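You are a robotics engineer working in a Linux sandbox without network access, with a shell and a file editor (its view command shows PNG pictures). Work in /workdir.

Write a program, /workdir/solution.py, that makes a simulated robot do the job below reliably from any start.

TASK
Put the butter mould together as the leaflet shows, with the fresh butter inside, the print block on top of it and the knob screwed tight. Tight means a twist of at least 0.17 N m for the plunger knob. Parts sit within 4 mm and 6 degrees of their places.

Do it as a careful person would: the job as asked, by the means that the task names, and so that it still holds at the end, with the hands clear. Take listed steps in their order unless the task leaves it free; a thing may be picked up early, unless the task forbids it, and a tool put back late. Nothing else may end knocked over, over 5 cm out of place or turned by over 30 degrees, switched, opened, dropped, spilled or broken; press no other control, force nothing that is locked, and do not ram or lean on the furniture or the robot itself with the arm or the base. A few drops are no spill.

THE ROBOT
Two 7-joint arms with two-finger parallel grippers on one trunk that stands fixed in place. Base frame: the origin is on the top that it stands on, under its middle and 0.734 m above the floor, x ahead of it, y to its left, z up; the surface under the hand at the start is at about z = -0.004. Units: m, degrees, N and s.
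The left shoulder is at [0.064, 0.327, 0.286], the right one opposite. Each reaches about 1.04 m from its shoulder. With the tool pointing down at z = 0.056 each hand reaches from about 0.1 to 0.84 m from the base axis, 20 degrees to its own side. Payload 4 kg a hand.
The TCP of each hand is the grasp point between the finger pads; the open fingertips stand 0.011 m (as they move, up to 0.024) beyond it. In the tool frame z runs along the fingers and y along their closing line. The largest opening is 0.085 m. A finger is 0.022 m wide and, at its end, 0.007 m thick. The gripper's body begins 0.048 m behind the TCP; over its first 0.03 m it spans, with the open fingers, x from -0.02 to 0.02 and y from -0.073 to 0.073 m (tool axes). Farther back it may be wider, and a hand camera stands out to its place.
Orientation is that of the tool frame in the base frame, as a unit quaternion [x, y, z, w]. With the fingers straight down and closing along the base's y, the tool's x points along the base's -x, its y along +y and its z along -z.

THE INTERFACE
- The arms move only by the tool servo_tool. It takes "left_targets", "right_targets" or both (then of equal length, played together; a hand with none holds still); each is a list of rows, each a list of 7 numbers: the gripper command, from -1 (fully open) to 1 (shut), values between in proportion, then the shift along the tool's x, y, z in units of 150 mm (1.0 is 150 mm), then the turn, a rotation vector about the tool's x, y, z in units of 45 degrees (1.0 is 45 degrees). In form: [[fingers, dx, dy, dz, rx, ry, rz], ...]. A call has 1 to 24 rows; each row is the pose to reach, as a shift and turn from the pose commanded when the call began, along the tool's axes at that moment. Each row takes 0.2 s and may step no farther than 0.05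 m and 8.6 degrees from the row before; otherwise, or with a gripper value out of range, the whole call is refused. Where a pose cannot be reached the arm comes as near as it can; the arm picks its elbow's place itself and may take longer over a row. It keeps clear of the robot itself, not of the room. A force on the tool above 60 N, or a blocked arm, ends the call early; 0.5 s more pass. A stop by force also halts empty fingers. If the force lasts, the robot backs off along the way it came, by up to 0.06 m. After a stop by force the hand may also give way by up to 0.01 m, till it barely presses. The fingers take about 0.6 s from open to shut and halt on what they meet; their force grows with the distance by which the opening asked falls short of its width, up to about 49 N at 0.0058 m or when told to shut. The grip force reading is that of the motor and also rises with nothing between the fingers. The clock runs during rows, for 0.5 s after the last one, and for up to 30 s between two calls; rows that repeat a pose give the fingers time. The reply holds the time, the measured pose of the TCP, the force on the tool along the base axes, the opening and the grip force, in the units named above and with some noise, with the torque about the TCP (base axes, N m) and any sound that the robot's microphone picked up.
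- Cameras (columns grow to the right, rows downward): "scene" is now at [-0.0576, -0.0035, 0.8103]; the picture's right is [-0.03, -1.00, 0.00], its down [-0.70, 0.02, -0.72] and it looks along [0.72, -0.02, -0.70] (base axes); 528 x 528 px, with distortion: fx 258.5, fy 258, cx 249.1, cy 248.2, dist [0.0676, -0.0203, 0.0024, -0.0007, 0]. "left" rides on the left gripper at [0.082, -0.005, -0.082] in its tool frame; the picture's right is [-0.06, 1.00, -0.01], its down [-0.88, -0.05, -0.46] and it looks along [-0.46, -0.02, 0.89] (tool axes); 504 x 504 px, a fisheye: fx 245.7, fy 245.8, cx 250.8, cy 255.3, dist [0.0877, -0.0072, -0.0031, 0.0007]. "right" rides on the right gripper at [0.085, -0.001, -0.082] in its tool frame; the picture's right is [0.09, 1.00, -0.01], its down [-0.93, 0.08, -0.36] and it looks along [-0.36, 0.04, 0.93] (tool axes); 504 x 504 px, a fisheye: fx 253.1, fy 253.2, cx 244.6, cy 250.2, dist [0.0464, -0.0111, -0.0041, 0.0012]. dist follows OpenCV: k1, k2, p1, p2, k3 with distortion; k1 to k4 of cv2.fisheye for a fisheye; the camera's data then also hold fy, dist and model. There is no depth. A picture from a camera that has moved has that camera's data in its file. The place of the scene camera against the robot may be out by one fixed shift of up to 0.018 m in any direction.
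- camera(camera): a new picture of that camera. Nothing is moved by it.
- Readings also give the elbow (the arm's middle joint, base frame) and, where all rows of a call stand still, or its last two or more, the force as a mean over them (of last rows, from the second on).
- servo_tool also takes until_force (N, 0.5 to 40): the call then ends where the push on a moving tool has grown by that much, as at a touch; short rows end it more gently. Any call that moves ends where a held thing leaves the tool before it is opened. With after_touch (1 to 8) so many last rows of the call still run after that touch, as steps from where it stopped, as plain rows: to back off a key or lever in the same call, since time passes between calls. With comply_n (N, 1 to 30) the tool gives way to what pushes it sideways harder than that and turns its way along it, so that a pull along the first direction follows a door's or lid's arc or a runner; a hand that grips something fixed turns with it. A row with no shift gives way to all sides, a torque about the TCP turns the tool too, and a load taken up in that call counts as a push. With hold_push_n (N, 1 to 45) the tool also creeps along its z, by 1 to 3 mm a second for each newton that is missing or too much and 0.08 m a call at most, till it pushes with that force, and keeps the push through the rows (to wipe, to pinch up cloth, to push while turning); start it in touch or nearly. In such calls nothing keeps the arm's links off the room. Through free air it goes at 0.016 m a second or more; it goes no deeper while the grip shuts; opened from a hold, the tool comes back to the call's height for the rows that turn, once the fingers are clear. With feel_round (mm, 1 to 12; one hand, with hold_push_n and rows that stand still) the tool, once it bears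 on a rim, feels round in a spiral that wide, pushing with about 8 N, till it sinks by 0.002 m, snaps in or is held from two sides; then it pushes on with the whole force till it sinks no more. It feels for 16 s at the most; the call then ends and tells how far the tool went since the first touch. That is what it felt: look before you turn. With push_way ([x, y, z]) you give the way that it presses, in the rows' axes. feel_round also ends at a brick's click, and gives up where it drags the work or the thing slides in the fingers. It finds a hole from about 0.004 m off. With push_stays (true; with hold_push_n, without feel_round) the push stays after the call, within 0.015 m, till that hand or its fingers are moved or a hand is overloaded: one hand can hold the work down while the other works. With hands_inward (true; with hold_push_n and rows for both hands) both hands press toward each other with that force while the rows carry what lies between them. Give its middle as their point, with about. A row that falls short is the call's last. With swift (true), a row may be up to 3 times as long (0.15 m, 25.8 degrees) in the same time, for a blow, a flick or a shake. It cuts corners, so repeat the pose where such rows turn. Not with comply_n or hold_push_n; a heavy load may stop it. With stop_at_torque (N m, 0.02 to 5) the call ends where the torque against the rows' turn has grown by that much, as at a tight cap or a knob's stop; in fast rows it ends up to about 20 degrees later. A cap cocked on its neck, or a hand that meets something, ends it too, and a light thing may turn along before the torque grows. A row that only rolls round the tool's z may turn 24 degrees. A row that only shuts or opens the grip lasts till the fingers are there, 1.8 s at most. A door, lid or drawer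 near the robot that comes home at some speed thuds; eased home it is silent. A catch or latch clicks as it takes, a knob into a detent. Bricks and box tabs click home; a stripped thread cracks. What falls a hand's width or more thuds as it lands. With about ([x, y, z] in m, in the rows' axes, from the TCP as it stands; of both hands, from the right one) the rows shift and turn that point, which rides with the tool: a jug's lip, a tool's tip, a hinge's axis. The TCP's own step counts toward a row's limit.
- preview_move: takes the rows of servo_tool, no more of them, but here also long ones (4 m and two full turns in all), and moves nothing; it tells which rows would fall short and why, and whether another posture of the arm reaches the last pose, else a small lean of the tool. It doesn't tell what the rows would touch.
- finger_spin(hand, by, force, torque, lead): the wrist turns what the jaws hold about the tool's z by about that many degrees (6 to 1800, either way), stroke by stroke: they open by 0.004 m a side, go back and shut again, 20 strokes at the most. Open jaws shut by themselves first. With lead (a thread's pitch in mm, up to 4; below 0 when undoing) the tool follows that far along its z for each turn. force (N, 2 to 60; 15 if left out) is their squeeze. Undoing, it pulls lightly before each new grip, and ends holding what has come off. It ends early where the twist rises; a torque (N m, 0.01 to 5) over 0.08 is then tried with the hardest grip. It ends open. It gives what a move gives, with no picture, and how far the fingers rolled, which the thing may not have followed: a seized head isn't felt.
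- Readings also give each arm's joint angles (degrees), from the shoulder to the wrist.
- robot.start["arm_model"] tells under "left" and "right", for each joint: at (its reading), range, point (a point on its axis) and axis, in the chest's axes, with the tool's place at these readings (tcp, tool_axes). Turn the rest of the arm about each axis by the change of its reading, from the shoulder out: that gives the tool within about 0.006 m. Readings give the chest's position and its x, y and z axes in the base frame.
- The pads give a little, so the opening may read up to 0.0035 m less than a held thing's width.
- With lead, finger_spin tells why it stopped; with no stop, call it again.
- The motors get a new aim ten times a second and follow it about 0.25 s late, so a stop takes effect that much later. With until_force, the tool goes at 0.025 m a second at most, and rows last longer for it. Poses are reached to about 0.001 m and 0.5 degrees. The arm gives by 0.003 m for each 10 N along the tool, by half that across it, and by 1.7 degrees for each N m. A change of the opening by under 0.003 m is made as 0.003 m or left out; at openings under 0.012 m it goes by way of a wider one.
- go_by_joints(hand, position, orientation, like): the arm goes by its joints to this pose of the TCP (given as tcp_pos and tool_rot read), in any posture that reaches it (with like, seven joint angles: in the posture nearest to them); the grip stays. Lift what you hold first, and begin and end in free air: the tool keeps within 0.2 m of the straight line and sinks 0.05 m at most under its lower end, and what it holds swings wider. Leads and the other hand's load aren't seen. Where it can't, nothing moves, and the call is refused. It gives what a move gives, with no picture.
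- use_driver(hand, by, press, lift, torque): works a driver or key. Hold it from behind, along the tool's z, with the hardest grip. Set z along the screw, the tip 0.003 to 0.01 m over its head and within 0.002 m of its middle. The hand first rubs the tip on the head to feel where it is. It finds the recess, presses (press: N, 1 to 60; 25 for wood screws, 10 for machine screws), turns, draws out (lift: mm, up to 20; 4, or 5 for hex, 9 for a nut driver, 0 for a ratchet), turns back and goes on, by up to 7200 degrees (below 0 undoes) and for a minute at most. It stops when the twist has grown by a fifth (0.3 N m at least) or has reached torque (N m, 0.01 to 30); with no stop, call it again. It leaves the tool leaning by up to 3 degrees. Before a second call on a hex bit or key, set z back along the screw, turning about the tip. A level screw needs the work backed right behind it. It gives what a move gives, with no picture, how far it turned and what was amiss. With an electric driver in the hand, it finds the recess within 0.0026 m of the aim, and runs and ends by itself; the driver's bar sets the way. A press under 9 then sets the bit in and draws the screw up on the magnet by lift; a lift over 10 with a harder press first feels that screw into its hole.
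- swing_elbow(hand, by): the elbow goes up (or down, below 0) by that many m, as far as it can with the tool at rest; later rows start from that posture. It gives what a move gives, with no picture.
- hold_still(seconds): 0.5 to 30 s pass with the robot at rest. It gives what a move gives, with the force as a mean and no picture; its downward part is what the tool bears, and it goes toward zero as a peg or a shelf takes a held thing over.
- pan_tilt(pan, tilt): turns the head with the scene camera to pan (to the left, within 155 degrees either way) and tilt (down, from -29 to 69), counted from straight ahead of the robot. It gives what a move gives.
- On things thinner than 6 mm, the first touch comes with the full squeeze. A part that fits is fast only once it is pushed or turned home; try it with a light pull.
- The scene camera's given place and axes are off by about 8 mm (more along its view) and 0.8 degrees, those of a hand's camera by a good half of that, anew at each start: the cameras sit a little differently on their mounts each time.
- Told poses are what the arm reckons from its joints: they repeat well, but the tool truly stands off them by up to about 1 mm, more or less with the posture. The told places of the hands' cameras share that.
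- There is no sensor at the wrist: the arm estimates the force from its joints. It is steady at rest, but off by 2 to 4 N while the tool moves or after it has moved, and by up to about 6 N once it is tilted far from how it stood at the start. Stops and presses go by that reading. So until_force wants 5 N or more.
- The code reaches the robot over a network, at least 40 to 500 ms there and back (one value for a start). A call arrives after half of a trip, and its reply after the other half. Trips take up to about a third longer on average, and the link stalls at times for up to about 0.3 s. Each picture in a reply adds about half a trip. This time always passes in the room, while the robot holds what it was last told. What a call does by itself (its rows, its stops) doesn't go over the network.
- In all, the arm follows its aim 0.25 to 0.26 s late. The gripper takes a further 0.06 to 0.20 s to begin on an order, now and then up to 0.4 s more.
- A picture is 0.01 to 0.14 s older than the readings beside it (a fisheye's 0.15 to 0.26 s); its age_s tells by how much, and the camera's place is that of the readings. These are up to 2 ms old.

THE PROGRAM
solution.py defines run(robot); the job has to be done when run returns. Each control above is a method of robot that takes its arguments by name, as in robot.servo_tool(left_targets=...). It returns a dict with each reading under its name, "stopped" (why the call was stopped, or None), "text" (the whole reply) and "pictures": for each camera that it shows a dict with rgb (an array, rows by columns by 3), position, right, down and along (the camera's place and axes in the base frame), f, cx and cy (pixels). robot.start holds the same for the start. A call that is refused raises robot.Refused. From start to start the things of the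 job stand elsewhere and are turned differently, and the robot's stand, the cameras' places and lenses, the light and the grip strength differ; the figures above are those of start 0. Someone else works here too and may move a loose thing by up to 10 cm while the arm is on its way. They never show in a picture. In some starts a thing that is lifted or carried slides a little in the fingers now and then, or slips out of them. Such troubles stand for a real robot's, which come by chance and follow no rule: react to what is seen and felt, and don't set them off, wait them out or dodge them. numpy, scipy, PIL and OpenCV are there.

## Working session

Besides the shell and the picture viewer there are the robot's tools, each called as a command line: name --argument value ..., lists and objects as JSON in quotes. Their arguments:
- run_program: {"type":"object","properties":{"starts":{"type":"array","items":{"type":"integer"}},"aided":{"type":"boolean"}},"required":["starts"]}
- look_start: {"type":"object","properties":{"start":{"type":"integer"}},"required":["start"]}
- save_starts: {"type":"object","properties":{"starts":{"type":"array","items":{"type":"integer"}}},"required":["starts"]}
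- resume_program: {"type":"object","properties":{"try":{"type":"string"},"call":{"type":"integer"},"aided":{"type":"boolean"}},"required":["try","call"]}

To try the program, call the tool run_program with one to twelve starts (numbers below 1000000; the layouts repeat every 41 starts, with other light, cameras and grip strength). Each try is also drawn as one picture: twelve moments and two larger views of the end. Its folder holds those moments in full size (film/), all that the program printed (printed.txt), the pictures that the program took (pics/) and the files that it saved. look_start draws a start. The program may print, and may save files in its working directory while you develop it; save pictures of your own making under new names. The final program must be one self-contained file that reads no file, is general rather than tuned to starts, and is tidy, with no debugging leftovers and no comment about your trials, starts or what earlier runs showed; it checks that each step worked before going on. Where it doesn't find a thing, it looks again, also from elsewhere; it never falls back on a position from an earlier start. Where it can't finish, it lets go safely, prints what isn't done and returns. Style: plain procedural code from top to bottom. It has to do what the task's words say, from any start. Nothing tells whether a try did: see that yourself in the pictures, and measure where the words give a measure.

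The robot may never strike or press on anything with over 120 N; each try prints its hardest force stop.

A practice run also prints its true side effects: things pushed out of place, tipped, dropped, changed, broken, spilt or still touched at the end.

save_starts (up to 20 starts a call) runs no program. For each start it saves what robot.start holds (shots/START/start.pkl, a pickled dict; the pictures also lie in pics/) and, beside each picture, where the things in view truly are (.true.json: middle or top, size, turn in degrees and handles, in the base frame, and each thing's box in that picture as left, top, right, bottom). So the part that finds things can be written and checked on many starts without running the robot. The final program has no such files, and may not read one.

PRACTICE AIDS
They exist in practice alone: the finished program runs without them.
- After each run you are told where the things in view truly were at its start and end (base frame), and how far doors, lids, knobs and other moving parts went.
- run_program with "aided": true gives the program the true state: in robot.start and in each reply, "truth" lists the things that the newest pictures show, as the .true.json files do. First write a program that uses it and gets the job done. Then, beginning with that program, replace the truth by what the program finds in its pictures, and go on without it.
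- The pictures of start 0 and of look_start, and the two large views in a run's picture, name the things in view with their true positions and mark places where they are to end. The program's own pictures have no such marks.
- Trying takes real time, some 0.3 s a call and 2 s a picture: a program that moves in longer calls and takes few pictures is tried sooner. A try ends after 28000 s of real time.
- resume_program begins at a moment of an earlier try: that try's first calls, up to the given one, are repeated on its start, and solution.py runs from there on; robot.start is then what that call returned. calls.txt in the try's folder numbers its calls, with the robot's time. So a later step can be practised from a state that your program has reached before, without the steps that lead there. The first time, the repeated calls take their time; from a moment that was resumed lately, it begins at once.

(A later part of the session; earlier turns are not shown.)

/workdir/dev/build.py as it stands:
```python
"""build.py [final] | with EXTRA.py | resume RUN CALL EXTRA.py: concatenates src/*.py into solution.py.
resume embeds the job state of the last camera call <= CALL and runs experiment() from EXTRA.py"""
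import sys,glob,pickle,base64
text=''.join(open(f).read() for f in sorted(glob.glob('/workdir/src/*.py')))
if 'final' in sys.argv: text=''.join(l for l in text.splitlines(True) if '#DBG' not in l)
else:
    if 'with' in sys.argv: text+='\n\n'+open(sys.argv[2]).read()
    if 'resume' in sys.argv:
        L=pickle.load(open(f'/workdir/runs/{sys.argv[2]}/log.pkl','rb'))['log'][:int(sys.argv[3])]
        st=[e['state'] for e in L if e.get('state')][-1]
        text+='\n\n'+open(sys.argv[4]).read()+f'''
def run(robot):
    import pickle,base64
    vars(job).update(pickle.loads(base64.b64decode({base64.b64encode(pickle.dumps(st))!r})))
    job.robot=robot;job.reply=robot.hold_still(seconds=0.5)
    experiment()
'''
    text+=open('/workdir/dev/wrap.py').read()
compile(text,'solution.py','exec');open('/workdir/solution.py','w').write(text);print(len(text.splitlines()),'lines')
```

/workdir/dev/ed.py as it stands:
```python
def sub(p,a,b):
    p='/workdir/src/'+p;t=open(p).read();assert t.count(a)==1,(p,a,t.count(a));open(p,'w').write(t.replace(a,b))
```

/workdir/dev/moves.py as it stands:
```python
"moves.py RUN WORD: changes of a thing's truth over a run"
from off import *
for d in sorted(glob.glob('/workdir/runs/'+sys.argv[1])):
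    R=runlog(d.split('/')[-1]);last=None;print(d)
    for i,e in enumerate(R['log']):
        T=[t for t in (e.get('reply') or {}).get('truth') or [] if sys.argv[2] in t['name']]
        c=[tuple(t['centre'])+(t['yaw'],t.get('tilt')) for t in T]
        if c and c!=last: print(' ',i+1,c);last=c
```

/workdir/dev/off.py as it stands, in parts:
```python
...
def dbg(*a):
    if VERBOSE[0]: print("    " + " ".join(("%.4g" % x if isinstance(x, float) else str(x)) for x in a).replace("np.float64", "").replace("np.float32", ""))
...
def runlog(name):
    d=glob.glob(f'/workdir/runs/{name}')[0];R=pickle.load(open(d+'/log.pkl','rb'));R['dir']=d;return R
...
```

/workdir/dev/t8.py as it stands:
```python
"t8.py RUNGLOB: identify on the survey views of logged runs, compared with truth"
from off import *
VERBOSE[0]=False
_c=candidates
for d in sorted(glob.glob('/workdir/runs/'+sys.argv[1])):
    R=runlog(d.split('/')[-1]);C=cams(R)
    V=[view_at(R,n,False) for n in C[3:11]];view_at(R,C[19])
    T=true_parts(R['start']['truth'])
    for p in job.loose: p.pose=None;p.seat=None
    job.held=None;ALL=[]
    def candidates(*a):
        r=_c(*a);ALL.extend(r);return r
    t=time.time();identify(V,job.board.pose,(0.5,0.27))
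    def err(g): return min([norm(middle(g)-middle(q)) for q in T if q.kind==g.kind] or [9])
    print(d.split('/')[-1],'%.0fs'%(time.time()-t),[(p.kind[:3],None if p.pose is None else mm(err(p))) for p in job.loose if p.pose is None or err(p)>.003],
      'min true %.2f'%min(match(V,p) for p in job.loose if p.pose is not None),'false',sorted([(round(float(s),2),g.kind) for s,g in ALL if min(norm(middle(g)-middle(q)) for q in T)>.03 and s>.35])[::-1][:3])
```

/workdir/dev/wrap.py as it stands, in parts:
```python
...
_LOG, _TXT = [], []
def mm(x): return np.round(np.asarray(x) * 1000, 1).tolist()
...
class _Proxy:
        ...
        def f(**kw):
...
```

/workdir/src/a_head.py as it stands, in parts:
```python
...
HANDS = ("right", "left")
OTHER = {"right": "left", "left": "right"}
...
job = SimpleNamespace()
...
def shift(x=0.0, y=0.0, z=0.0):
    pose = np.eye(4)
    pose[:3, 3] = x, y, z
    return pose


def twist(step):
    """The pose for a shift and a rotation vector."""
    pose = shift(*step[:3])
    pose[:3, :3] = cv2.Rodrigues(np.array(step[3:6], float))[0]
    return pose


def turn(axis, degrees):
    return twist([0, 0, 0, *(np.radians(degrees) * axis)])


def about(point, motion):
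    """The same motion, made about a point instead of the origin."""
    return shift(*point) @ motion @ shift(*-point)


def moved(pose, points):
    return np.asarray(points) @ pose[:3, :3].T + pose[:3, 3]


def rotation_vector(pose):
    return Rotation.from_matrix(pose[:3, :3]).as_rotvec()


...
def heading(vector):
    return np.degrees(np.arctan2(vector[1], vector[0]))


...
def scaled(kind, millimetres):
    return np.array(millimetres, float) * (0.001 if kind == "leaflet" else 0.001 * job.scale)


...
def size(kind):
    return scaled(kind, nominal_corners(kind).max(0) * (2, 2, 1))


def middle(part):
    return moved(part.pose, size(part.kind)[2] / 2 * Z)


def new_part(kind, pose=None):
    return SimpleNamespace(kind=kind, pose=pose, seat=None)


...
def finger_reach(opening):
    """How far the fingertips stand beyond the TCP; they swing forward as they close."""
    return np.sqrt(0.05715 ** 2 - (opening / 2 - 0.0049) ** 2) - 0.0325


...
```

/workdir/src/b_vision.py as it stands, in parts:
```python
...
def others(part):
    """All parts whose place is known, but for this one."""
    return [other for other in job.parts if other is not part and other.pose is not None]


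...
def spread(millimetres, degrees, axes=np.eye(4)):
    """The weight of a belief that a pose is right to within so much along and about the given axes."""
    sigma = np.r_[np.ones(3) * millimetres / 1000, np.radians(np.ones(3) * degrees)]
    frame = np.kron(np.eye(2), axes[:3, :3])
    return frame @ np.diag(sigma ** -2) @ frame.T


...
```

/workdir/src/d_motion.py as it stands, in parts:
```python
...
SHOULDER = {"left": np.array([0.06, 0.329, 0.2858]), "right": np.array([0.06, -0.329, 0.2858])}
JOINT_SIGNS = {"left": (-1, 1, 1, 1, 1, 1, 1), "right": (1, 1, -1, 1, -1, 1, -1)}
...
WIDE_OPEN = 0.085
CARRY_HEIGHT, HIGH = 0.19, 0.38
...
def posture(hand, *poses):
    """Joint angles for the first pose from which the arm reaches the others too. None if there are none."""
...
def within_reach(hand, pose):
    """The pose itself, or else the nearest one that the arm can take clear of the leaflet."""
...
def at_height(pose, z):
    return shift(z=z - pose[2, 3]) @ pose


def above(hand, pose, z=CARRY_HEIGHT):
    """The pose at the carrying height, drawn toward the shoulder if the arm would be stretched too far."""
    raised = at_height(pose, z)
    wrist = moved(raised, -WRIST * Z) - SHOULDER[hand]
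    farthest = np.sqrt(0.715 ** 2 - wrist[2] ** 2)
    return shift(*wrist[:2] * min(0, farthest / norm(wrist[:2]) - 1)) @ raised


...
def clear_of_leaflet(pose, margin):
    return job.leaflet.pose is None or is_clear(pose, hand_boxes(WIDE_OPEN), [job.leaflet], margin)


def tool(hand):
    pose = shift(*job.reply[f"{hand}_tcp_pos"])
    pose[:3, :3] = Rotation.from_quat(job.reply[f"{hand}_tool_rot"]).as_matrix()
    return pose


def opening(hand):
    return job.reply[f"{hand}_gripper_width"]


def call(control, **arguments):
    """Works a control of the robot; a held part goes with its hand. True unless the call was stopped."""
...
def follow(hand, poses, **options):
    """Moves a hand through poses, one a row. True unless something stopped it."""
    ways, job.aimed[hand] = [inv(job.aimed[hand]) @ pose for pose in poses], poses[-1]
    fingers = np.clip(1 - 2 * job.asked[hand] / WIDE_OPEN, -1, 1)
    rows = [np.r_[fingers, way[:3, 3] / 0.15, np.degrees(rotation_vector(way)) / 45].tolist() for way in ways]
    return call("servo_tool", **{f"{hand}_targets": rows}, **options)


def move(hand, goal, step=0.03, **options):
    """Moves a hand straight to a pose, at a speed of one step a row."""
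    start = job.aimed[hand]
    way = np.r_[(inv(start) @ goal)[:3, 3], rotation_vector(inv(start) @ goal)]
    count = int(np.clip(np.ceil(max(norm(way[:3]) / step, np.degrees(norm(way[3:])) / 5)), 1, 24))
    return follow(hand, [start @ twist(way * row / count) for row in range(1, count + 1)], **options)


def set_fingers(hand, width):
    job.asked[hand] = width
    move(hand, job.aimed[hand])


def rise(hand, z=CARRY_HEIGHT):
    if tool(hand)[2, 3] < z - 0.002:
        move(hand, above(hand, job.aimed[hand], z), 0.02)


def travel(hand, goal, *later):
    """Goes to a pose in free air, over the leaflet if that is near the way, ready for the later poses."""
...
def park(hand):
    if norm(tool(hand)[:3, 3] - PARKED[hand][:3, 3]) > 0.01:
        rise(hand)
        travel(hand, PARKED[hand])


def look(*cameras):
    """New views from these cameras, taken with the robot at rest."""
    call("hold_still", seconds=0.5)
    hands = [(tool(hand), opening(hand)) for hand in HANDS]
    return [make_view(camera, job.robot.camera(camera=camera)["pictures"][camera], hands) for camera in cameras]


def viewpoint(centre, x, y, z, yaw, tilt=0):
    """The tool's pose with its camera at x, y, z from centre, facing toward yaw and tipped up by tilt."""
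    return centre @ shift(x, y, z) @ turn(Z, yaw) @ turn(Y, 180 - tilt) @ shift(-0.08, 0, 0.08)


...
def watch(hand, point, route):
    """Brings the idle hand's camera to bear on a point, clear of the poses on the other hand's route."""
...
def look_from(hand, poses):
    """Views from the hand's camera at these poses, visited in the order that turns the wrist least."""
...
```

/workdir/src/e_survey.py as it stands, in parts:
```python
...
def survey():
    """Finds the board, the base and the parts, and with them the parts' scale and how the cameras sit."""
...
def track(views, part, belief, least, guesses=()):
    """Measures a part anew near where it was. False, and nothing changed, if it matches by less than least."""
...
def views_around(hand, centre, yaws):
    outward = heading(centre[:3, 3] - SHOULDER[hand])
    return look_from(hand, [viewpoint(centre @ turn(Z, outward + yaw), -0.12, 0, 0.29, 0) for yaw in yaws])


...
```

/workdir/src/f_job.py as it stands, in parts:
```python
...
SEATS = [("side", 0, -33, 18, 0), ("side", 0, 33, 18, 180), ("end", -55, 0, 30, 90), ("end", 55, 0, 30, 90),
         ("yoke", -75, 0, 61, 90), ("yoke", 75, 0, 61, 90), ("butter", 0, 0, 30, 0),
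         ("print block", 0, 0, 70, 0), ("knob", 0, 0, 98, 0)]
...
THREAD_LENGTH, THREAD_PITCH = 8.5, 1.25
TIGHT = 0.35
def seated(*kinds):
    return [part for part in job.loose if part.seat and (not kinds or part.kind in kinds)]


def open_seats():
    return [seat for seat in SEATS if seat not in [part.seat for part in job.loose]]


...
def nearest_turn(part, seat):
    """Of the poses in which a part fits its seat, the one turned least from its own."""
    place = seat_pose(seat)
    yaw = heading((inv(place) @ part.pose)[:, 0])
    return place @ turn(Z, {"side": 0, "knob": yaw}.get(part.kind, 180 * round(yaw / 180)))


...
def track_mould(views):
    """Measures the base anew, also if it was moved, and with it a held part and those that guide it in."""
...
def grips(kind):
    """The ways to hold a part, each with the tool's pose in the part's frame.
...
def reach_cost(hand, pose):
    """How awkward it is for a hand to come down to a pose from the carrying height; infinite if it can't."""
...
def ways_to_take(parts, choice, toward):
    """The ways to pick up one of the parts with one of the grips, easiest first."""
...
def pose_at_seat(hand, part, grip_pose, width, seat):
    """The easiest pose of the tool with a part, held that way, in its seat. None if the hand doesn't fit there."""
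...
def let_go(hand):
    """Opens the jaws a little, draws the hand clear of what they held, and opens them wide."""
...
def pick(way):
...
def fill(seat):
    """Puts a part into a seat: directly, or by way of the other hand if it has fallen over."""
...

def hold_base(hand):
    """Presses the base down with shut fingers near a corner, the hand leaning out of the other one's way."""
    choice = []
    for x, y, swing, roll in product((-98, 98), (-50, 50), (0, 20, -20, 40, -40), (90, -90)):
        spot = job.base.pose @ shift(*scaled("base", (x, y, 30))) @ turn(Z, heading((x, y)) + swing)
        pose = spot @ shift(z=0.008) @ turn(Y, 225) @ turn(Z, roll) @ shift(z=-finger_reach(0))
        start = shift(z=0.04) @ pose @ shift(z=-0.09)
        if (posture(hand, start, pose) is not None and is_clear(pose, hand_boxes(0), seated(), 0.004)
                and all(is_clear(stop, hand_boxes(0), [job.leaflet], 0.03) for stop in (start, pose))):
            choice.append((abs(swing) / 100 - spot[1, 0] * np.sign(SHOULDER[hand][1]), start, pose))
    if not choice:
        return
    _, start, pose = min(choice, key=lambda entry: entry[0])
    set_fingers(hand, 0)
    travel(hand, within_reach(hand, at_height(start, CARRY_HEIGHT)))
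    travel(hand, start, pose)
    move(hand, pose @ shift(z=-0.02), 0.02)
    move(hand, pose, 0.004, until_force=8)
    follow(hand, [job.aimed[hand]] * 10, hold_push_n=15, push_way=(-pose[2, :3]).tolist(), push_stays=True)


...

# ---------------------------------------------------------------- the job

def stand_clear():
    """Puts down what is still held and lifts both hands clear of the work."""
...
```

```bash
cd /workdir && cat > /tmp/e.py <<'EOF'
import sys,re; sys.path.insert(0,'/workdir/dev')
from ed import sub
t=open('/workdir/src/f_job.py').read()
a=t.index('def hold_base(');b=t.index('# ---------------------------------------------------------------- the job')
t=t[:a]+'''def hold_base():
    """Presses an end of the base down with the two spread fingertips of one hand; gives that hand."""
    for tilt, (hand, yaw) in product((40, 33), (("left", 0), ("right", 180), ("left", 180), ("right", 0))):
        tips = job.base.pose @ turn(Z, yaw) @ shift(*scaled("base", (95, 0, 37)))
        pose = tips @ turn(Y, 180 + tilt) @ turn(Z, 180) @ shift(z=-finger_reach(WIDE_OPEN))
        start = shift(z=0.03) @ pose @ shift(z=-0.06)
        if posture(hand, start, pose) is not None and clear_of_leaflet(start, 0.02):
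            break
    else:
        raise RuntimeError("no hand can hold the mould's base")
    park(OTHER[hand])
    rise(hand)
    travel(hand, within_reach(hand, at_height(start, CARRY_HEIGHT)))
    travel(hand, start, pose)
    move(hand, shift(z=0.012) @ pose, 0.015)
    move(hand, pose, 0.004, until_force=8)
    follow(hand, [job.aimed[hand]] * 10, hold_push_n=15, push_way=(-pose[2, :3]).tolist(), push_stays=True)
    return hand


def release_base(hand):
    move(hand, shift(z=0.015) @ tool(hand), 0.005)
    move(hand, job.aimed[hand] @ shift(z=-0.06), 0.015)


def over_knob(hand):
    """The tool's pose for gripping the screwed-down knob, with the wrist wound back for half a turn."""
    centred = job.base.pose @ shift(z=scaled("knob", SEATS[-1][3] + 17) + finger_reach(size("knob")[1]))
    poses = [centred @ turn(Z, yaw) @ turn(Y, 180) for yaw in range(0, 360, 10)]
    return min((pose for pose in poses if reach_cost(hand, pose) < np.inf),
               key=lambda pose: abs(posture(hand, pose)[6] * JOINT_SIGNS[hand][6] + 85))


def tighten():
    """Screws the knob down in half turns, centred on the mould anew for each, until it takes the twist."""
    knob, stud = seated("knob")[0], moved(job.base.pose, scaled("knob", SEATS[-1][1:4]))
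    width, pitch = size("knob")[1], scaled("knob", THREAD_PITCH)
    job.doubted = [knob]
    hand = OTHER[hold_base()]
    start = over_knob(hand)
    travel(hand, above(hand, start), start)
    height = knob.pose[2, 3] - stud[2]
    for _ in range(22):
        job.asked[hand] = width + 0.014
        move(hand, shift(z=max(height, 0)) @ start, 0.008)
        if not call("finger_spin", hand=hand, by=170, lead=float(1000 * pitch), torque=TIGHT):
            break
        height -= pitch * 170 / 360
    took_twist = "torque asked for" in str(job.reply["stopped"])
    probe(hand, start)  #DBG
    let_go(hand)
    release_base(OTHER[hand])
    watch(OTHER[hand], stud, [start])
    knob.pose = nearest_turn(knob, SEATS[-1])
    views = look(*HANDS)
    track_mould(views)
    down = track(views, knob, spread(1.5, 0.5), 0.5) and knob.pose[2, 3] - stud[2] < 0.002
    if not (took_twist and down):
        raise RuntimeError("the knob is not tight yet")
    job.tight, job.doubted = True, []


'''+t[b:]
open('/workdir/src/f_job.py','w').write(t)
EOF
python3 /tmp/e.py; cat > dev/x1.py <<'EOF'
def tr():
    T=job.robot.r.camera(camera='scene')['truth']
    return [(t['name'][-5:],[round(1000*c) for c in t['centre']],t['yaw']) for t in T if t['name'][-4:] in('base','lock','knob')]
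def probe(hand,start):
    print('spun',job.reply['stopped'],tr())
    move(hand,job.aimed[hand]);call('hold_still',seconds=1);print('free',job.reply[hand+'_torque'][2])
    set_fingers(hand,0);p0=tool(hand)
    for a in (0,.5,.5,.5,.5,1,1,2,2,4,4):
        move(hand,job.aimed[hand]@turn(Z,a));h=job.reply.get('heard');call('hold_still',seconds=.5)
        print(round(np.degrees(rotation_vector(inv(p0)@tool(hand))[2]),1),job.reply[hand+'_torque'][2],h,[t[2] for t in tr()])
    set_fingers(hand,.045);call('hold_still',seconds=1);print('free',job.reply[hand+'_torque'][2],tr())
def experiment():
    job.loose[-1].seat=SEATS[-1]
    tighten()
EOF
python3 dev/build.py resume 016_start4 347 dev/x1.py
```

```text
1530 lines
```

resume_program --try "016_start4" --call 347 --aided true

```text
start 4: the program ran to its end; ended at 922 s after 84 calls; force stops 0; side effects: none; picture: runs/017_start4/film.png
truly, at the start (base frame, m): mould base middle [0.478, 0.053, 0.022], turned 41.0 degrees; long mould side middle [0.255, -0.091, 0.039], turned 41.0 degrees; short mould end middle [0.373, -0.123, 0.033], turned 41.0 degrees; yoke middle [0.281, -0.145, 0.022], turned 164.0 degrees; long mould side middle [0.65, 0.257, 0.039], turned 41.0 degrees; short mould end middle [0.666, 0.135, 0.033], turned -139.0 degrees; yoke middle [0.704, 0.205, 0.022], turned 117.0 degrees; block of fresh butter middle [0.431, -0.19, 0.026], turned 129.0 degrees; print block middle [0.62, -0.002, 0.026], turned -46.0 degrees; plunger knob middle [0.822, 0.039, 0.013], turned 17.0 degrees; black work board middle [0.516, 0.01, 0.007], turned 41.0 degrees; butter mould leaflet middle [0.277, 0.193, 0.128], turned 42.0 degrees
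truly, at the end (base frame, m): mould base middle [0.479, 0.053, 0.022], turned 41.0 degrees; long mould side middle [0.499, 0.028, 0.057], turned 41.0 degrees; short mould end middle [0.437, 0.018, 0.063], turned -140.0 degrees; yoke middle [0.423, 0.005, 0.082], turned -139.0 degrees; long mould side middle [0.457, 0.078, 0.057], turned -139.0 degrees; short mould end middle [0.519, 0.089, 0.063], turned -140.0 degrees; yoke middle [0.533, 0.101, 0.082], turned 41.0 degrees; print block middle [0.478, 0.053, 0.095], turned 39.0 degrees; plunger knob middle [0.478, 0.053, 0.121], turned -26.0 degrees; black work board middle [0.517, 0.009, 0.007], turned 41.0 degrees; butter mould leaflet middle [0.277, 0.193, 0.128], turned 42.0 degrees
spun the twist at the wrist rose to the torque asked for [(' base', [478, 53, 21], 41.0), ('block', [477, 53, 94], 40.0), (' knob', [477, 53, 120], -25.0)]
free -0.09
-0.0 -0.1 None [41.0, 40.0, -25.0]
0.5 -0.12 None [41.0, 40.0, -26.0]
0.9 -0.06 None [41.0, 39.0, -26.0]
1.2 0.06 None [41.0, 39.0, -26.0]
1.3 0.15 None [41.0, 39.0, -26.0]
1.7 0.61 None [41.0, 39.0, -27.0]
1.9 0.96 None [41.0, 39.0, -27.0]
4.3 0.88 None [41.0, 39.0, -27.0]
6.4 0.84 None [41.0, 39.0, -27.0]
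11.3 0.52 None [41.0, 39.0, -27.0]
14.5 0.91 None [41.0, 39.0, -27.0]
free -0.06 [(' base', [479, 53, 21], 41.0), ('block', [478, 53, 94], 39.0), (' knob', [478, 53, 120], -26.0)]
cpu 1 calls 71
```

```bash
cd /workdir
cat > /tmp/e.py <<'EOF'
import sys,re; sys.path.insert(0,'/workdir/dev')
from ed import sub
sub('f_job.py','''        if not call("finger_spin", hand=hand, by=170, lead=float(1000 * pitch), torque=TIGHT):
            break
        height -= pitch * 170 / 360
    took_twist = "torque asked for" in str(job.reply["stopped"])
    probe(hand, start)  #DBG
''','''        free = call("finger_spin", hand=hand, by=170, lead=float(1000 * pitch), torque=TIGHT)
        took_twist = "torque asked for" in str(job.reply["stopped"])
        if not free and (not took_twist or job.reply["fingers rolled"] < 30):
            break
        height -= pitch * job.reply["fingers rolled"] / 360
''')
sub('f_job.py','until it takes the twist."""','until a fresh grip turns it no more."""')
EOF
python3 /tmp/e.py; python3 - <<'EOF'
import sys; sys.path.insert(0,'/workdir/dev')
from off import *
R=runlog('016_start4');e=[e for e in R['log'] if e['name']=='finger_spin'][-1];print([k for k in e['reply']],repr(e['reply'].get('fingers rolled')))
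print([t for t in R['start']['truth']][3])
EOF
cat > dev/x2.py <<'EOF'
# data collection: drop parts and look at them
def run(robot):
    job.robot, job.reply, job.asked = robot, robot.start, dict.fromkeys(HANDS, WIDE_OPEN)
    job.aimed = {hand: tool(hand) for hand in HANDS}
    job.held, job.doubted, job.tight = None, [], False
    job.scale, job.mount = 0.97, dict.fromkeys((*HANDS, "scene"), np.eye(4))
    job.board, job.leaflet, job.base = new_part("board"), new_part("leaflet"), new_part("base")
    job.loose = [new_part(seat[0]) for seat in SEATS]
    job.parts = [job.board, job.leaflet, job.base, *job.loose]
    survey()
    rng=np.random.default_rng(int(job.scale*1e7))
    k=int(rng.choice([0,0,0,1,1,2,2,3,4]))
    for seat in SEATS[:k]:
        try: fill(seat)
        except RuntimeError as e: dbg('TROUBLE',e);stand_clear();break
    for part in job.loose:
        if part.seat or part.pose is None: continue
        try:
            point=job.base.pose[:3,3]
            way=next(ways_to_take([part],[g for g in grips(part.kind) if g.can_place],point),None)
            if way is None: continue
            hand=way.hand;park(OTHER[hand]);low=(part.pose@way.grip.pose)[2,3]
            try:
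                pick(way);u=rng.random()
                if u<.3: move(hand,at_height(job.aimed[hand],rng.uniform(low+.04,.19))@turn(Y,rng.uniform(-10,10)))
                else:
                    seat=[s for s in open_seats() if s[0]==part.kind][0];f=min(1,rng.uniform(0,1.15))
                    home=pose_at_seat(hand,part,way.grip.pose,way.grip.width,seat);a=tool(hand)
                    goal=shift(*f*(home-a)[:2,3])@about(a[:3,3],turn(Z,f*rng.uniform(-40,40)))@a@turn(Y,rng.uniform(-15,15))@turn(X,rng.uniform(-8,8))
                    travel(hand,within_reach(hand,goal))
                job.held=None;set_fingers(hand,opening(hand)+.012)
            except RuntimeError as e:
                dbg('TROUBLE',e)
                if 'slipped' not in str(e): raise
            call('hold_still',seconds=1);set_fingers(hand,WIDE_OPEN)
            dbg('DROP',[p is part for p in job.loose].index(True),part.kind)
            views_around(hand,at_height(shift(*middle(part)),job.board.pose[2,3]),(45,135,225,315))
            T=[t for t in _LOG[-1]['reply']['truth']+_LOG[-4]['reply']['truth'] if part.kind in t['name'] and 'leaflet' not in t['name']]
            known=[middle(p) for p in others(part) if p.kind==part.kind]+job.__dict__.setdefault('gone',[])
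            T=[t for t in T if all(norm(np.array(t['centre'])-m)>.008 for m in known)]
            part.pose=None
            if T and T[0]['centre'][2]>-.05:
                c=T[0]['centre'];job.gone.append(np.array(c));dbg('NEAR',c,T[0].get('tilt'))
                centre=shift(c[0],c[1],job.board.pose[2,3]);outward=heading(centre[:3,3]-SHOULDER[hand])
                z=.21 if norm(np.array(c[:2])-point[:2])<.2 and seated() else .185
                look_from(hand,[viewpoint(centre@turn(Z,outward+yaw),-.07,0,max(z,c[2]+.13),0) for yaw in (0,120,240)])
        except RuntimeError as e:
            dbg('TROUBLE',e);job.held=None;part.pose=None;stand_clear()
EOF
python3 dev/build.py with dev/x2.py
```

```text
['stopped', 'text', 'clock', 'left_tcp_pos', 'left_tool_rot', 'left_wrist_force', 'left_mean force', 'left_torque', 'left_gripper_width', 'left_finger_force', 'left_joint angles', 'left_elbow', 'right_tcp_pos', 'right_tool_rot', 'right_wrist_force', 'right_mean force', 'right_still pressing with', 'right_torque', 'right_gripper_width', 'right_finger_force', 'right_joint angles', 'right_elbow', 'chest position', 'chest axes', 'head pan, tilt', 'fingers rolled', 'strokes', 'truth'] 136.0
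{'name': 'yoke', 'centre': [0.281, -0.145, 0.022], 'size': [0.014, 0.103, 0.029], 'yaw': 164.0, 'tilt': 0, 'foot_top_z': [0.007, 0.036]}
1558 lines
```

run_program --starts '[1,3,6,7,10,11,13,14]' --aided true

```text
start 1: the program ran to its end; ended at 954 s after 395 calls; force stops 0; side effects: butter pat broken; picture: runs/018_start1/film.png
truly, at the start (base frame, m): mould base middle [0.472, -0.028, 0.018], turned 92.0 degrees; long mould side middle [0.442, -0.289, 0.035], turned 92.0 degrees; short mould end middle [0.541, -0.219, 0.029], turned 92.0 degrees; yoke middle [0.627, -0.242, 0.018], turned 91.0 degrees; long mould side middle [0.425, 0.231, 0.035], turned 92.0 degrees; short mould end middle [0.55, 0.151, 0.029], turned -79.0 degrees; yoke middle [0.542, 0.271, 0.018], turned -143.0 degrees; block of fresh butter middle [0.615, -0.329, 0.023], turned 135.0 degrees; print block middle [0.677, 0.012, 0.023], turned -50.0 degrees; plunger knob middle [0.593, 0.198, 0.021], turned 18.0 degrees; black work board middle [0.53, -0.026, 0.003], turned 92.0 degrees; butter mould leaflet middle [0.221, 0.037, 0.124], turned 88.0 degrees
truly, at the end (base frame, m): mould base middle [0.472, -0.028, 0.018], turned 92.0 degrees; long mould side middle [0.437, -0.081, 0.038], turned 101.0 degrees; short mould end middle [0.556, -0.218, 0.029], turned 92.0 degrees; yoke middle [0.627, -0.241, 0.018], turned 96.0 degrees; long mould side middle [0.447, 0.195, 0.035], turned 86.0 degrees; short mould end middle [0.625, 0.165, 0.033], turned -83.0 degrees; yoke middle [0.516, -0.14, 0.033], turned -169.0 degrees; block of fresh butter middle [0.615, -0.33, 0.023], turned 135.0 degrees; print block middle [0.492, -0.028, 0.052], turned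 -82.0 degrees; plunger knob middle [0.351, -0.107, 0.008], turned 154.0 degrees; butter mould leaflet middle [0.221, 0.037, 0.124], turned 88.0 degrees; black work board middle [0.53, -0.026, 0.003], turned 92.0 degrees
cpu 23 calls 395

start 3: the program ran to its end; ended at 904 s after 417 calls; force stops 0; side effects: none; picture: runs/018_start3/film.png
truly, at the start (base frame, m): mould base middle [0.425, 0.04, 0.026], turned 45.0 degrees; long mould side middle [0.214, -0.115, 0.043], turned 45.0 degrees; short mould end middle [0.333, -0.139, 0.037], turned 45.0 degrees; yoke middle [0.177, -0.05, 0.021], turned 49.0 degrees; long mould side middle [0.582, 0.25, 0.043], turned 45.0 degrees; short mould end middle [0.606, 0.131, 0.037], turned -135.0 degrees; yoke middle [0.78, 0.216, 0.026], turned -118.0 degrees; block of fresh butter middle [0.363, -0.27, 0.031], turned 59.0 degrees; print block middle [0.559, -0.12, 0.031], turned 33.0 degrees; plunger knob middle [0.593, 0.21, 0.029], turned 42.0 degrees; butter mould leaflet middle [0.307, 0.255, 0.133], turned 47.0 degrees; black work board middle [0.466, -0.001, 0.011], turned 45.0 degrees
truly, at the end (base frame, m): mould base middle [0.425, 0.04, 0.026], turned 45.0 degrees; long mould side middle [0.447, 0.017, 0.06], turned 45.0 degrees; short mould end middle [0.379, -0.184, 0.041], turned 47.0 degrees; yoke middle [0.33, -0.013, 0.042], turned -28.0 degrees; long mould side middle [0.324, 0.082, 0.017], turned 45.0 degrees; short mould end middle [0.598, 0.139, 0.037], turned -135.0 degrees; yoke middle [0.426, -0.007, 0.106], turned 46.0 degrees; block of fresh butter middle [0.362, -0.278, 0.031], turned 71.0 degrees; print block middle [0.558, -0.127, 0.031], turned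 37.0 degrees; plunger knob middle [0.408, 0.196, 0.015], turned -48.0 degrees; butter mould leaflet middle [0.307, 0.255, 0.133], turned 47.0 degrees; black work board middle [0.466, -0.001, 0.011], turned 45.0 degrees
cpu 26 calls 417

start 6: the program ran to its end; ended at 768 s after 374 calls; force stops 0; side effects: none; picture: runs/018_start6/film.png
truly, at the start (base frame, m): mould base middle [0.449, 0.039, 0.02], turned 41.0 degrees; long mould side middle [0.232, -0.1, 0.037], turned 41.0 degrees; short mould end middle [0.347, -0.131, 0.032], turned 41.0 degrees; yoke middle [0.35, -0.284, 0.02], turned -10.0 degrees; long mould side middle [0.616, 0.234, 0.037], turned 41.0 degrees; short mould end middle [0.631, 0.116, 0.032], turned -141.0 degrees; yoke middle [0.804, 0.141, 0.02], turned 119.0 degrees; block of fresh butter middle [0.669, -0.034, 0.025], turned -164.0 degrees; print block middle [0.485, -0.179, 0.025], turned -8.0 degrees; plunger knob middle [0.611, 0.176, 0.024], turned -74.0 degrees; black work board middle [0.486, -0.004, 0.006], turned 41.0 degrees; butter mould leaflet middle [0.267, 0.218, 0.128], turned 38.0 degrees
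truly, at the end (base frame, m): mould base middle [0.449, 0.039, 0.02], turned 41.0 degrees; long mould side middle [0.469, 0.015, 0.054], turned 41.0 degrees; short mould end middle [0.41, 0.004, 0.06], turned -139.0 degrees; yoke middle [0.354, -0.26, 0.02], turned -10.0 degrees; long mould side middle [0.427, 0.064, 0.054], turned -139.0 degrees; short mould end middle [0.488, 0.072, 0.06], turned -139.0 degrees; yoke middle [0.558, 0.065, 0.041], turned -178.0 degrees; block of fresh butter middle [0.67, -0.035, 0.025], turned -165.0 degrees; print block middle [0.459, 0.038, 0.104], turned -33.0 degrees; plunger knob middle [0.554, 0.125, 0.021], turned -13.0 degrees; black work board middle [0.486, -0.004, 0.006], turned 41.0 degrees; butter mould leaflet middle [0.267, 0.218, 0.128], turned 38.0 degrees
cpu 29 calls 374

start 7: the program ran to its end; ended at 739 s after 393 calls; force stops 0; side effects: none; picture: runs/018_start7/film.png
truly, at the start (base frame, m): mould base middle [0.424, -0.002, 0.022], turned 47.0 degrees; long mould side middle [0.218, -0.167, 0.04], turned 47.0 degrees; short mould end middle [0.338, -0.186, 0.034], turned 47.0 degrees; yoke middle [0.244, -0.284, 0.022], turned 159.0 degrees; long mould side middle [0.573, 0.215, 0.04], turned 47.0 degrees; short mould end middle [0.602, 0.096, 0.034], turned 47.0 degrees; yoke middle [0.651, 0.197, 0.022], turned -1.0 degrees; block of fresh butter middle [0.395, -0.269, 0.027], turned 50.0 degrees; print block middle [0.548, -0.136, 0.027], turned 2.0 degrees; plunger knob middle [0.486, 0.208, 0.026], turned 142.0 degrees; black work board middle [0.466, -0.042, 0.008], turned 47.0 degrees; butter mould leaflet middle [0.242, 0.146, 0.129], turned 47.0 degrees
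truly, at the end (base frame, m): mould base middle [0.424, -0.002, 0.022], turned 47.0 degrees; long mould side middle [0.401, 0.02, 0.057], turned -133.0 degrees; short mould end middle [0.29, -0.142, 0.038], turned 48.0 degrees; yoke middle [0.254, -0.226, 0.015], turned -7.0 degrees; long mould side middle [0.447, -0.024, 0.057], turned 47.0 degrees; short mould end middle [0.635, 0.056, 0.038], turned 49.0 degrees; yoke middle [0.43, 0.009, 0.096], turned -174.0 degrees; block of fresh butter middle [0.397, -0.27, 0.027], turned 45.0 degrees; print block middle [0.548, -0.135, 0.027], turned 2.0 degrees; plunger knob middle [0.422, 0.014, 0.12], turned 129.0 degrees; black work board middle [0.466, -0.042, 0.008], turned 47.0 degrees; butter mould leaflet middle [0.242, 0.146, 0.129], turned 47.0 degrees
cpu 27 calls 393

start 10: the program ran to its end; ended at 804 s after 361 calls; force stops 0; side effects: butter knob on the floor; picture: runs/018_start10/film.png
truly, at the start (base frame, m): mould base middle [0.439, 0.022, 0.019], turned 43.0 degrees; long mould side middle [0.226, -0.122, 0.036], turned 43.0 degrees; short mould end middle [0.342, -0.151, 0.03], turned 43.0 degrees; yoke middle [0.488, -0.154, 0.019], turned 118.0 degrees; long mould side middle [0.602, 0.223, 0.036], turned -138.0 degrees; short mould end middle [0.62, 0.105, 0.03], turned -137.0 degrees; yoke middle [0.736, 0.193, 0.019], turned 94.0 degrees; block of fresh butter middle [0.343, -0.305, 0.023], turned -142.0 degrees; print block middle [0.606, -0.034, 0.023], turned 81.0 degrees; plunger knob middle [0.666, 0.053, 0.022], turned 177.0 degrees; butter mould leaflet middle [0.28, 0.224, 0.126], turned 47.0 degrees; black work board middle [0.478, -0.019, 0.004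], turned 43.0 degrees
truly, at the end (base frame, m): mould base middle [0.439, 0.022, 0.019], turned 43.0 degrees; long mould side middle [0.371, -0.096, 0.052], turned 26.0 degrees; short mould end middle [0.341, -0.152, 0.03], turned 43.0 degrees; yoke middle [0.407, -0.06, 0.064], turned 122.0 degrees; long mould side middle [0.513, 0.018, 0.038], turned -110.0 degrees; short mould end middle [0.399, -0.002, 0.058], turned -161.0 degrees; yoke middle [0.728, 0.183, 0.011], turned -167.0 degrees; block of fresh butter middle [0.353, -0.278, 0.023], turned -139.0 degrees; print block middle [0.435, 0.02, 0.057], turned 99.0 degrees; black work board middle [0.478, -0.019, 0.004], turned 43.0 degrees; butter mould leaflet middle [0.28, 0.224, 0.126], turned 47.0 degrees
cpu 24 calls 361

start 11: the program ran to its end; ended at 791 s after 390 calls; force stops 0; side effects: butter plunger on the floor; picture: runs/018_start11/film.png
truly, at the start (base frame, m): mould base middle [0.414, 0.066, 0.018], turned 46.0 degrees; long mould side middle [0.211, -0.089, 0.035], turned 46.0 degrees; short mould end middle [0.327, -0.111, 0.029], turned 46.0 degrees; yoke middle [0.273, -0.241, 0.018], turned -25.0 degrees; long mould side middle [0.564, 0.273, 0.035], turned 46.0 degrees; short mould end middle [0.589, 0.158, 0.029], turned -134.0 degrees; yoke middle [0.658, 0.223, 0.018], turned 74.0 degrees; block of fresh butter middle [0.654, 0.071, 0.022], turned -162.0 degrees; print block middle [0.404, -0.225, 0.022], turned 23.0 degrees; plunger knob middle [0.734, 0.115, 0.021], turned 82.0 degrees; butter mould leaflet middle [0.243, 0.233, 0.125], turned 49.0 degrees; black work board middle [0.455, 0.027, 0.004], turned 46.0 degrees
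truly, at the end (base frame, m): mould base middle [0.414, 0.066, 0.018], turned 46.0 degrees; long mould side middle [0.436, 0.044, 0.052], turned 46.0 degrees; short mould end middle [0.349, 0.014, 0.036], turned -55.0 degrees; yoke middle [0.313, -0.085, 0.01], turned 125.0 degrees; long mould side middle [0.466, 0.265, 0.009], turned 46.0 degrees; short mould end middle [0.583, 0.163, 0.029], turned -135.0 degrees; yoke middle [0.646, 0.202, 0.01], turned -85.0 degrees; block of fresh butter middle [0.643, 0.079, 0.022], turned -146.0 degrees; print block middle [1.064, -0.503, -0.715], turned 148.0 degrees; plunger knob middle [0.65, 0.187, 0.023], turned 22.0 degrees; black work board middle [0.455, 0.027, 0.004], turned 46.0 degrees; butter mould leaflet middle [0.243, 0.233, 0.125], turned 49.0 degrees
cpu 25 calls 390

start 13: the program ran to its end; ended at 800 s after 397 calls; force stops 0; side effects: butter knob on the floor; picture: runs/018_start13/film.png
truly, at the start (base frame, m): mould base middle [0.437, 0.035, 0.022], turned 43.0 degrees; long mould side middle [0.22, -0.117, 0.04], turned 43.0 degrees; short mould end middle [0.339, -0.144, 0.034], turned 43.0 degrees; yoke middle [0.382, -0.283, 0.022], turned -54.0 degrees; long mould side middle [0.601, 0.243, 0.04], turned 43.0 degrees; short mould end middle [0.622, 0.122, 0.034], turned -139.0 degrees; yoke middle [0.707, 0.267, 0.022], turned -49.0 degrees; block of fresh butter middle [0.293, -0.213, 0.027], turned -151.0 degrees; print block middle [0.632, -0.039, 0.027], turned 20.0 degrees; plunger knob middle [0.754, 0.054, 0.026], turned 100.0 degrees; black work board middle [0.477, -0.007, 0.008], turned 43.0 degrees; butter mould leaflet middle [0.285, 0.227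, 0.129], turned 45.0 degrees
truly, at the end (base frame, m): mould base middle [0.437, 0.035, 0.022], turned 43.0 degrees; long mould side middle [0.305, -0.043, 0.037], turned 58.0 degrees; short mould end middle [0.341, -0.142, 0.034], turned 43.0 degrees; yoke middle [0.366, -0.066, 0.038], turned -137.0 degrees; long mould side middle [0.516, 0.004, 0.033], turned 43.0 degrees; short mould end middle [0.281, 0.068, 0.012], turned 134.0 degrees; yoke middle [0.47, 0.093, 0.052], turned -61.0 degrees; block of fresh butter middle [0.323, -0.22, 0.033], turned -164.0 degrees; print block middle [0.516, -0.184, 0.026], turned -3.0 degrees; plunger knob middle [0.984, -0.283, -0.711], turned -57.0 degrees; black work board middle [0.477, -0.007, 0.008], turned 43.0 degrees; butter mould leaflet middle [0.285, 0.227, 0.129], turned 45.0 degrees
cpu 25 calls 397

start 14: the program ran to its end; ended at 816 s after 405 calls; force stops 0; side effects: none; picture: runs/018_start14/film.png
truly, at the start (base frame, m): mould base middle [0.488, -0.035, 0.025], turned 85.0 degrees; long mould side middle [0.428, -0.296, 0.043], turned 85.0 degrees; short mould end middle [0.536, -0.236, 0.037], turned 85.0 degrees; yoke middle [0.59, -0.372, 0.025], turned -49.0 degrees; long mould side middle [0.47, 0.233, 0.043], turned 85.0 degrees; short mould end middle [0.557, 0.178, 0.037], turned -85.0 degrees; yoke middle [0.692, 0.26, 0.025], turned -53.0 degrees; block of fresh butter middle [0.637, -0.252, 0.03], turned 82.0 degrees; print block middle [0.632, 0.004, 0.03], turned -90.0 degrees; plunger knob middle [0.62, 0.185, 0.029], turned -101.0 degrees; butter mould leaflet middle [0.242, 0.064, 0.132], turned 81.0 degrees; black work board middle [0.547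, -0.039, 0.011], turned 85.0 degrees
truly, at the end (base frame, m): mould base middle [0.488, -0.035, 0.025], turned 85.0 degrees; long mould side middle [0.52, -0.037, 0.061], turned 85.0 degrees; short mould end middle [0.485, -0.184, 0.015], turned -8.0 degrees; yoke middle [0.594, -0.37, 0.025], turned -49.0 degrees; long mould side middle [0.469, 0.227, 0.043], turned 85.0 degrees; short mould end middle [0.348, -0.071, 0.003], turned 175.0 degrees; yoke middle [0.693, 0.26, 0.025], turned -53.0 degrees; block of fresh butter middle [0.444, -0.016, 0.065], turned 77.0 degrees; print block middle [0.494, -0.022, 0.066], turned -99.0 degrees; plunger knob middle [0.596, 0.198, 0.026], turned -112.0 degrees; black work board middle [0.547, -0.039, 0.011], turned 85.0 degrees; butter mould leaflet middle [0.242, 0.064, 0.132], turned 81.0 degrees
cpu 24 calls 405
```

```bash
cd /workdir && grep -v " camera \[" runs/018_start1/log.txt | sed -n '/pick butter/,/pick print/p' | cut -c1-200 | head -24; cd dev; python3 moves.py 018_start1 fresh; cd ..; grep -h "TROUBLE" runs/018*/log.txt; for d in runs/018*; do echo $d $(grep -h "DROP\|NEAR" $d/log.txt | sed 's/ *DROP [0-9] //; s/ *NEAR \[.*, \(.*\)\] / \1\//' | tr '\n' ' '); done
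```

```text
    pick butter right cost 0.72 [614.8, -329.9, 23.0] d[-0.0, 0.0, 45.3] r[0.0, 180.0, 0.0] 0.07325
296 t720.0 go_by r  p[614.9, -329.8, 189.5] F[-1.7, -1.5, 2.0] w85.0 g0.0 q[0, 38, 1, 73, -1, 68, -44]
    track butter *0.95 d[-0.2, -0.3, 0.0] r[0.0, 0.0, -0.1] | 0.96 
299 t723.7 servo r  p[615.3, -330.4, 88.8] F[0.2, -0.6, 0.7] w85.0 g0.0
    track butter *1.00 d[0.4, -0.1, 0.0] r[-0.0, 0.0, 0.0] | 1.00 
302 t727.3 servo r  p[614.8, -329.1, 78.9] F[-1.3, -0.4, 1.1] w73.3 g0.1
303 t729.8 servo r {'until_force': 8} p[614.4, -329.2, 48.9] F[-0.4, -0.6, 1.9] w73.3 g0.1
304 t731.2 servo r  p[614.6, -329.2, 49.2] F[-0.3, -0.6, 1.9] w53.0 g0.0
305 t733.1 servo r  p[614.7, -329.2, 48.4] F[-0.6, -0.4, 0.6] w46.8 g0.1 ['stopped in row 1 (right hand): the held thing left the tool; the commanded pose is now the measured one']
    grip butter 49.2 46.8 0.1
306 t734.4 servo r  p[614.7, -329.2, 48.4] F[-0.6, -0.5, 0.7] w52.6 g0.0
307 t735.9 servo r  p[614.8, -329.3, 48.4] F[-0.7, -0.4, 0.8] w45.6 g0.1
    grip butter 49.2 45.6 0.1
308 t737.4 servo r  p[614.7, -329.3, 48.3] F[-0.6, -0.4, 0.8] w52.6 g0.1
309 t738.7 servo r  p[614.7, -329.3, 48.3] F[-0.7, 0.0, 0.8] w44.9 g0.0
    grip butter 49.2 44.9 0
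310 t740.0 servo r  p[614.6, -329.3, 48.2] F[-0.7, -0.1, 0.8] w52.6 g0.0
    TROUBLE the fingers missed the butter
    TROUBLE the fingers missed the butter
311 t741.3 servo r  p[614.6, -329.3, 48.2] F[-0.7, 0.0, 0.8] w61.6 g0.1
312 t742.9 servo r  p[614.4, -329.3, 88.6] F[-0.6, -1.5, -0.3] w61.6 g0.0
313 t744.4 servo r  p[614.4, -329.3, 88.6] F[-0.7, -1.4, -0.4] w85.0 g0.0
314 t746.5 servo r  p[615.0, -329.4, 190.1] F[0.8, -2.1, 0.0] w85.0 g0.2
315 t750.1 go_by r  p[419.8, -440.5, 380.2] F[0.5, -0.3, 1.7] w85.0 g0.1 q[-18, 9, -1, 84, 0, 88, 0]
/workdir/runs/018_start1
  1 [(0.615, -0.329, 0.023, 135.0, 0)]
  305 [(0.616, -0.329, 0.023, 135.0, 0)]
  309 [(0.615, -0.33, 0.023, 135.0, 0)]
    TROUBLE the yoke slipped out of the fingers
    TROUBLE the fingers missed the butter
    TROUBLE the fingers missed the butter
    TROUBLE the end is not where it was
    TROUBLE the end is not where it was
    TROUBLE the print block slipped out of the fingers
    TROUBLE the print block slipped out of the fingers
runs/018_start1 side 0.035/0 side 0.038/90 end 0.029/0 end 0.033/90 yoke 0.018/0 yoke 0.033/26 print block 0.052/0 knob 0.008/90
runs/018_start10 side 0.052/87 side 0.038/90 end 0.03/3 yoke 0.011/90 yoke 0.064/9 butter 0.023/0 print block 0.057/13 knob
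runs/018_start11 side 0.009/90 end 0.036/90 end 0.029/0 yoke 0.01/90 yoke 0.01/90 butter 0.022/0 print block knob 0.023/107
runs/018_start13 side 0.06/14 side 0.037/92 end 0.034/0 end 0.067/90 yoke 0.052/0 yoke 0.038/90 butter 0.033/90 print block 0.026/149 knob
runs/018_start14 side 0.043/0 end 0.003/90 end 0.015/90 yoke 0.025/0 yoke 0.025/0 butter 0.065/90 print block 0.066/90 knob 0.026/73
runs/018_start3 side 0.017/90 end 0.041/90 end 0.037/0 yoke 0.106/180 yoke 0.042/19 butter 0.031/0 print block 0.031/0 knob 0.015/74
runs/018_start6 yoke 0.041/90 yoke 0.02/0 butter 0.025/0 print block 0.104/0 knob 0.021/73
runs/018_start7 end 0.038/90 end 0.038/90 yoke 0.096/90 yoke 0.015/90 butter 0.027/0 print block 0.027/0 knob 0.12/0
```

```bash
cd /workdir && grep -h "grip butter" runs/01[168]*/log.txt | tr '\n' ';' | sed 's/ *grip butter//g'; echo; grep -l "slipped" runs/018*/log.txt; grep -h -B6 "TROUBLE.*slipped" runs/018*/log.txt | cut -c1-170; grep "grip side" runs/018_start1/log.txt
cat > dev/x3.py <<'EOF'
def experiment():
    h='right'
    for w in (50,49.5,49,48.5,48,47.5,47,46.5,46):
        set_fingers(h,w/1000+.0035);a=opening(h);set_fingers(h,w/1000);r=job.reply;f=[r[h+'_finger_force']]
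        for _ in range(2): call('hold_still',seconds=.5);f.append(job.reply[h+'_finger_force'])
        T=[t['size'] for t in job.robot.r.camera(camera=h)['truth'] if 'fresh' in t['name']]
        print(w,mm(a),mm(opening(h)),f,r[h+'_wrist_force'],r['stopped'],T)
EOF
python3 dev/build.py resume 018_start1 303 dev/x3.py
```

```text
 50.8 48.8 3.2; 48.2 45.1 8.5; 48.2 46.4 3.9; 49.8 48 3.7; 49.7 47.7 4.7; 51 49.2 4.5; 50.1 48.1 4.2; 48.2 46.7 3.5; 50.7 47.6 7.5; 49.7 48 4.3; 50 48.3 3.3; 49.2 46.8 0.1; 49.2 45.6 0.1; 49.2 44.9 0; 48.2 46.7 2.9; 47.9 46.4 2.9; 49.8 48.1 3.5; 50.2 49 2.7; 48.9 46.5 7; 48.1 45.4 6.9; 49.1 47.6 3.5;
runs/018_start1/log.txt
runs/018_start11/log.txt
runs/018_start7/log.txt
226 t549.4 servo r {'until_force': 8} p[625.9, -242.1, 46.7] F[0.5, -0.2, 1.7] w37.4 g0.0
227 t550.8 servo r  p[626.0, -242.1, 47.1] F[0.4, -0.2, 1.7] w17.5 g0.1
228 t552.3 servo r  p[626.0, -242.1, 47.1] F[0.4, -0.3, 1.9] w13.7 g71.9
    grip yoke 13.5 13.7 71.9
229 t553.8 servo r  p[625.7, -242.2, 67.3] F[-0.5, -0.4, 0.8] w13.7 g71.3
230 t555.9 servo r  p[625.5, -242.0, 181.3] F[-0.4, -1.9, 1.2] w0.0 g57.4 ['stopped in row 7 (right hand): the held thing left the tool; the commanded pose is now the mea
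    TROUBLE the yoke slipped out of the fingers
--
333 t671.2 servo r  p[404.0, -225.0, 38.0] F[1.1, 1.3, 0.0] w54.0 g0.0
334 t673.0 servo r  p[404.0, -225.1, 38.2] F[1.3, 1.2, -0.4] w49.6 g76.7
    grip print block 49.8 49.6 76.7
335 t674.2 servo r  p[404.2, -225.6, 58.2] F[1.2, -0.2, -1.2] w49.6 g76.3
336 t676.5 servo r  p[404.1, -225.4, 190.6] F[-0.4, -0.3, -0.1] w49.6 g75.7
337 t677.7 go_by r  p[406.1, -222.4, 191.3] F[1.4, 1.5, -2.4] w0.0 g50.9 q[16, 15, -1, 112, 0, 52, 6] ['heard: thud', 'stopped (right hand): the held thing left the tool;
    TROUBLE the print block slipped out of the fingers
--
326 t610.0 servo r {'until_force': 8} p[547.6, -135.4, 44.8] F[-0.7, 0.6, 0.5] w75.3 g0.1
327 t611.2 servo r  p[548.1, -135.5, 44.4] F[-1.3, -0.6, 0.2] w55.2 g0.0
328 t612.7 servo r  p[548.0, -135.5, 44.4] F[-0.4, 0.3, -0.1] w51.2 g61.7
    grip print block 51 51.2 61.7
329 t613.9 servo r  p[548.0, -135.9, 65.4] F[0.0, 0.5, -0.1] w51.2 g62.1
330 t615.0 servo r  p[548.2, -135.7, 127.6] F[-1.8, 0.9, 1.2] w0.0 g2.4 ['stopped in row 4 (right hand): the held thing left the tool; the commanded pose is now the measu
    TROUBLE the print block slipped out of the fingers
    grip side 10.6 10.5 71.3
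    grip side 10.6 10.5 71.8
1523 lines
```

resume_program --try "018_start1" --call 303 --aided true

```text
start 1: the program ran to its end; ended at 789 s after 46 calls; force stops 0; side effects: butter pat is still touched; picture: runs/019_start1/film.png
truly, at the start (base frame, m): mould base middle [0.472, -0.028, 0.018], turned 92.0 degrees; long mould side middle [0.442, -0.289, 0.035], turned 92.0 degrees; short mould end middle [0.541, -0.219, 0.029], turned 92.0 degrees; yoke middle [0.627, -0.242, 0.018], turned 91.0 degrees; long mould side middle [0.425, 0.231, 0.035], turned 92.0 degrees; short mould end middle [0.55, 0.151, 0.029], turned -79.0 degrees; yoke middle [0.542, 0.271, 0.018], turned -143.0 degrees; block of fresh butter middle [0.615, -0.329, 0.023], turned 135.0 degrees; print block middle [0.677, 0.012, 0.023], turned -50.0 degrees; plunger knob middle [0.593, 0.198, 0.021], turned 18.0 degrees; black work board middle [0.53, -0.026, 0.003], turned 92.0 degrees; butter mould leaflet middle [0.221, 0.037, 0.124], turned 88.0 degrees
truly, at the end (base frame, m): mould base middle [0.472, -0.028, 0.018], turned 92.0 degrees; long mould side middle [0.437, -0.082, 0.038], turned 100.0 degrees; short mould end middle [0.556, -0.218, 0.029], turned 92.0 degrees; yoke middle [0.627, -0.241, 0.018], turned 96.0 degrees; long mould side middle [0.447, 0.195, 0.035], turned 86.0 degrees; short mould end middle [0.625, 0.165, 0.033], turned -83.0 degrees; yoke middle [0.516, -0.14, 0.033], turned -169.0 degrees; block of fresh butter middle [0.615, -0.329, 0.023], turned 135.0 degrees; print block middle [0.677, 0.012, 0.023], turned -50.0 degrees; plunger knob middle [0.593, 0.198, 0.021], turned 18.0 degrees; black work board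 middle [0.53, -0.026, 0.003], turned 92.0 degrees
50 53.0 50.3 [0.0, 0.0, 0.0] [-0.3, -0.6, 1.9] None [[0.093, 0.049, 0.039]]
49.5 53.0 49.1 [0.1, 0.0, 0.1] [-0.4, -0.6, 1.9] None [[0.093, 0.049, 0.039]]
49 52.3 49.1 [0.1, 0.1, 0.1] [-0.4, -0.6, 1.8] None [[0.093, 0.049, 0.039]]
48.5 52.3 48.4 [0.5, 1.1, 1.3] [-0.4, -0.5, 2.1] None [[0.093, 0.049, 0.039]]
48 51.5 48.8 [0.8, 0.8, 1.3] [-0.1, -0.4, 2.0] None [[0.093, 0.049, 0.039]]
47.5 51.5 48.0 [2.2, 2.5, 1.8] [0.2, -0.4, 1.8] None [[0.093, 0.049, 0.039]]
47 50.7 47.6 [3.3, 3.3, 3.6] [0.3, -0.7, 2.6] None [[0.093, 0.049, 0.039]]
46.5 50.3 47.2 [4.7, 4.3, 4.4] [0.7, -0.4, 2.3] None [[0.093, 0.049, 0.039]]
46 49.9 46.8 [4.9, 5.3, 5.2] [0.6, 0.0, 1.5] None [[0.093, 0.049, 0.039]]
cpu 0 calls 37
```

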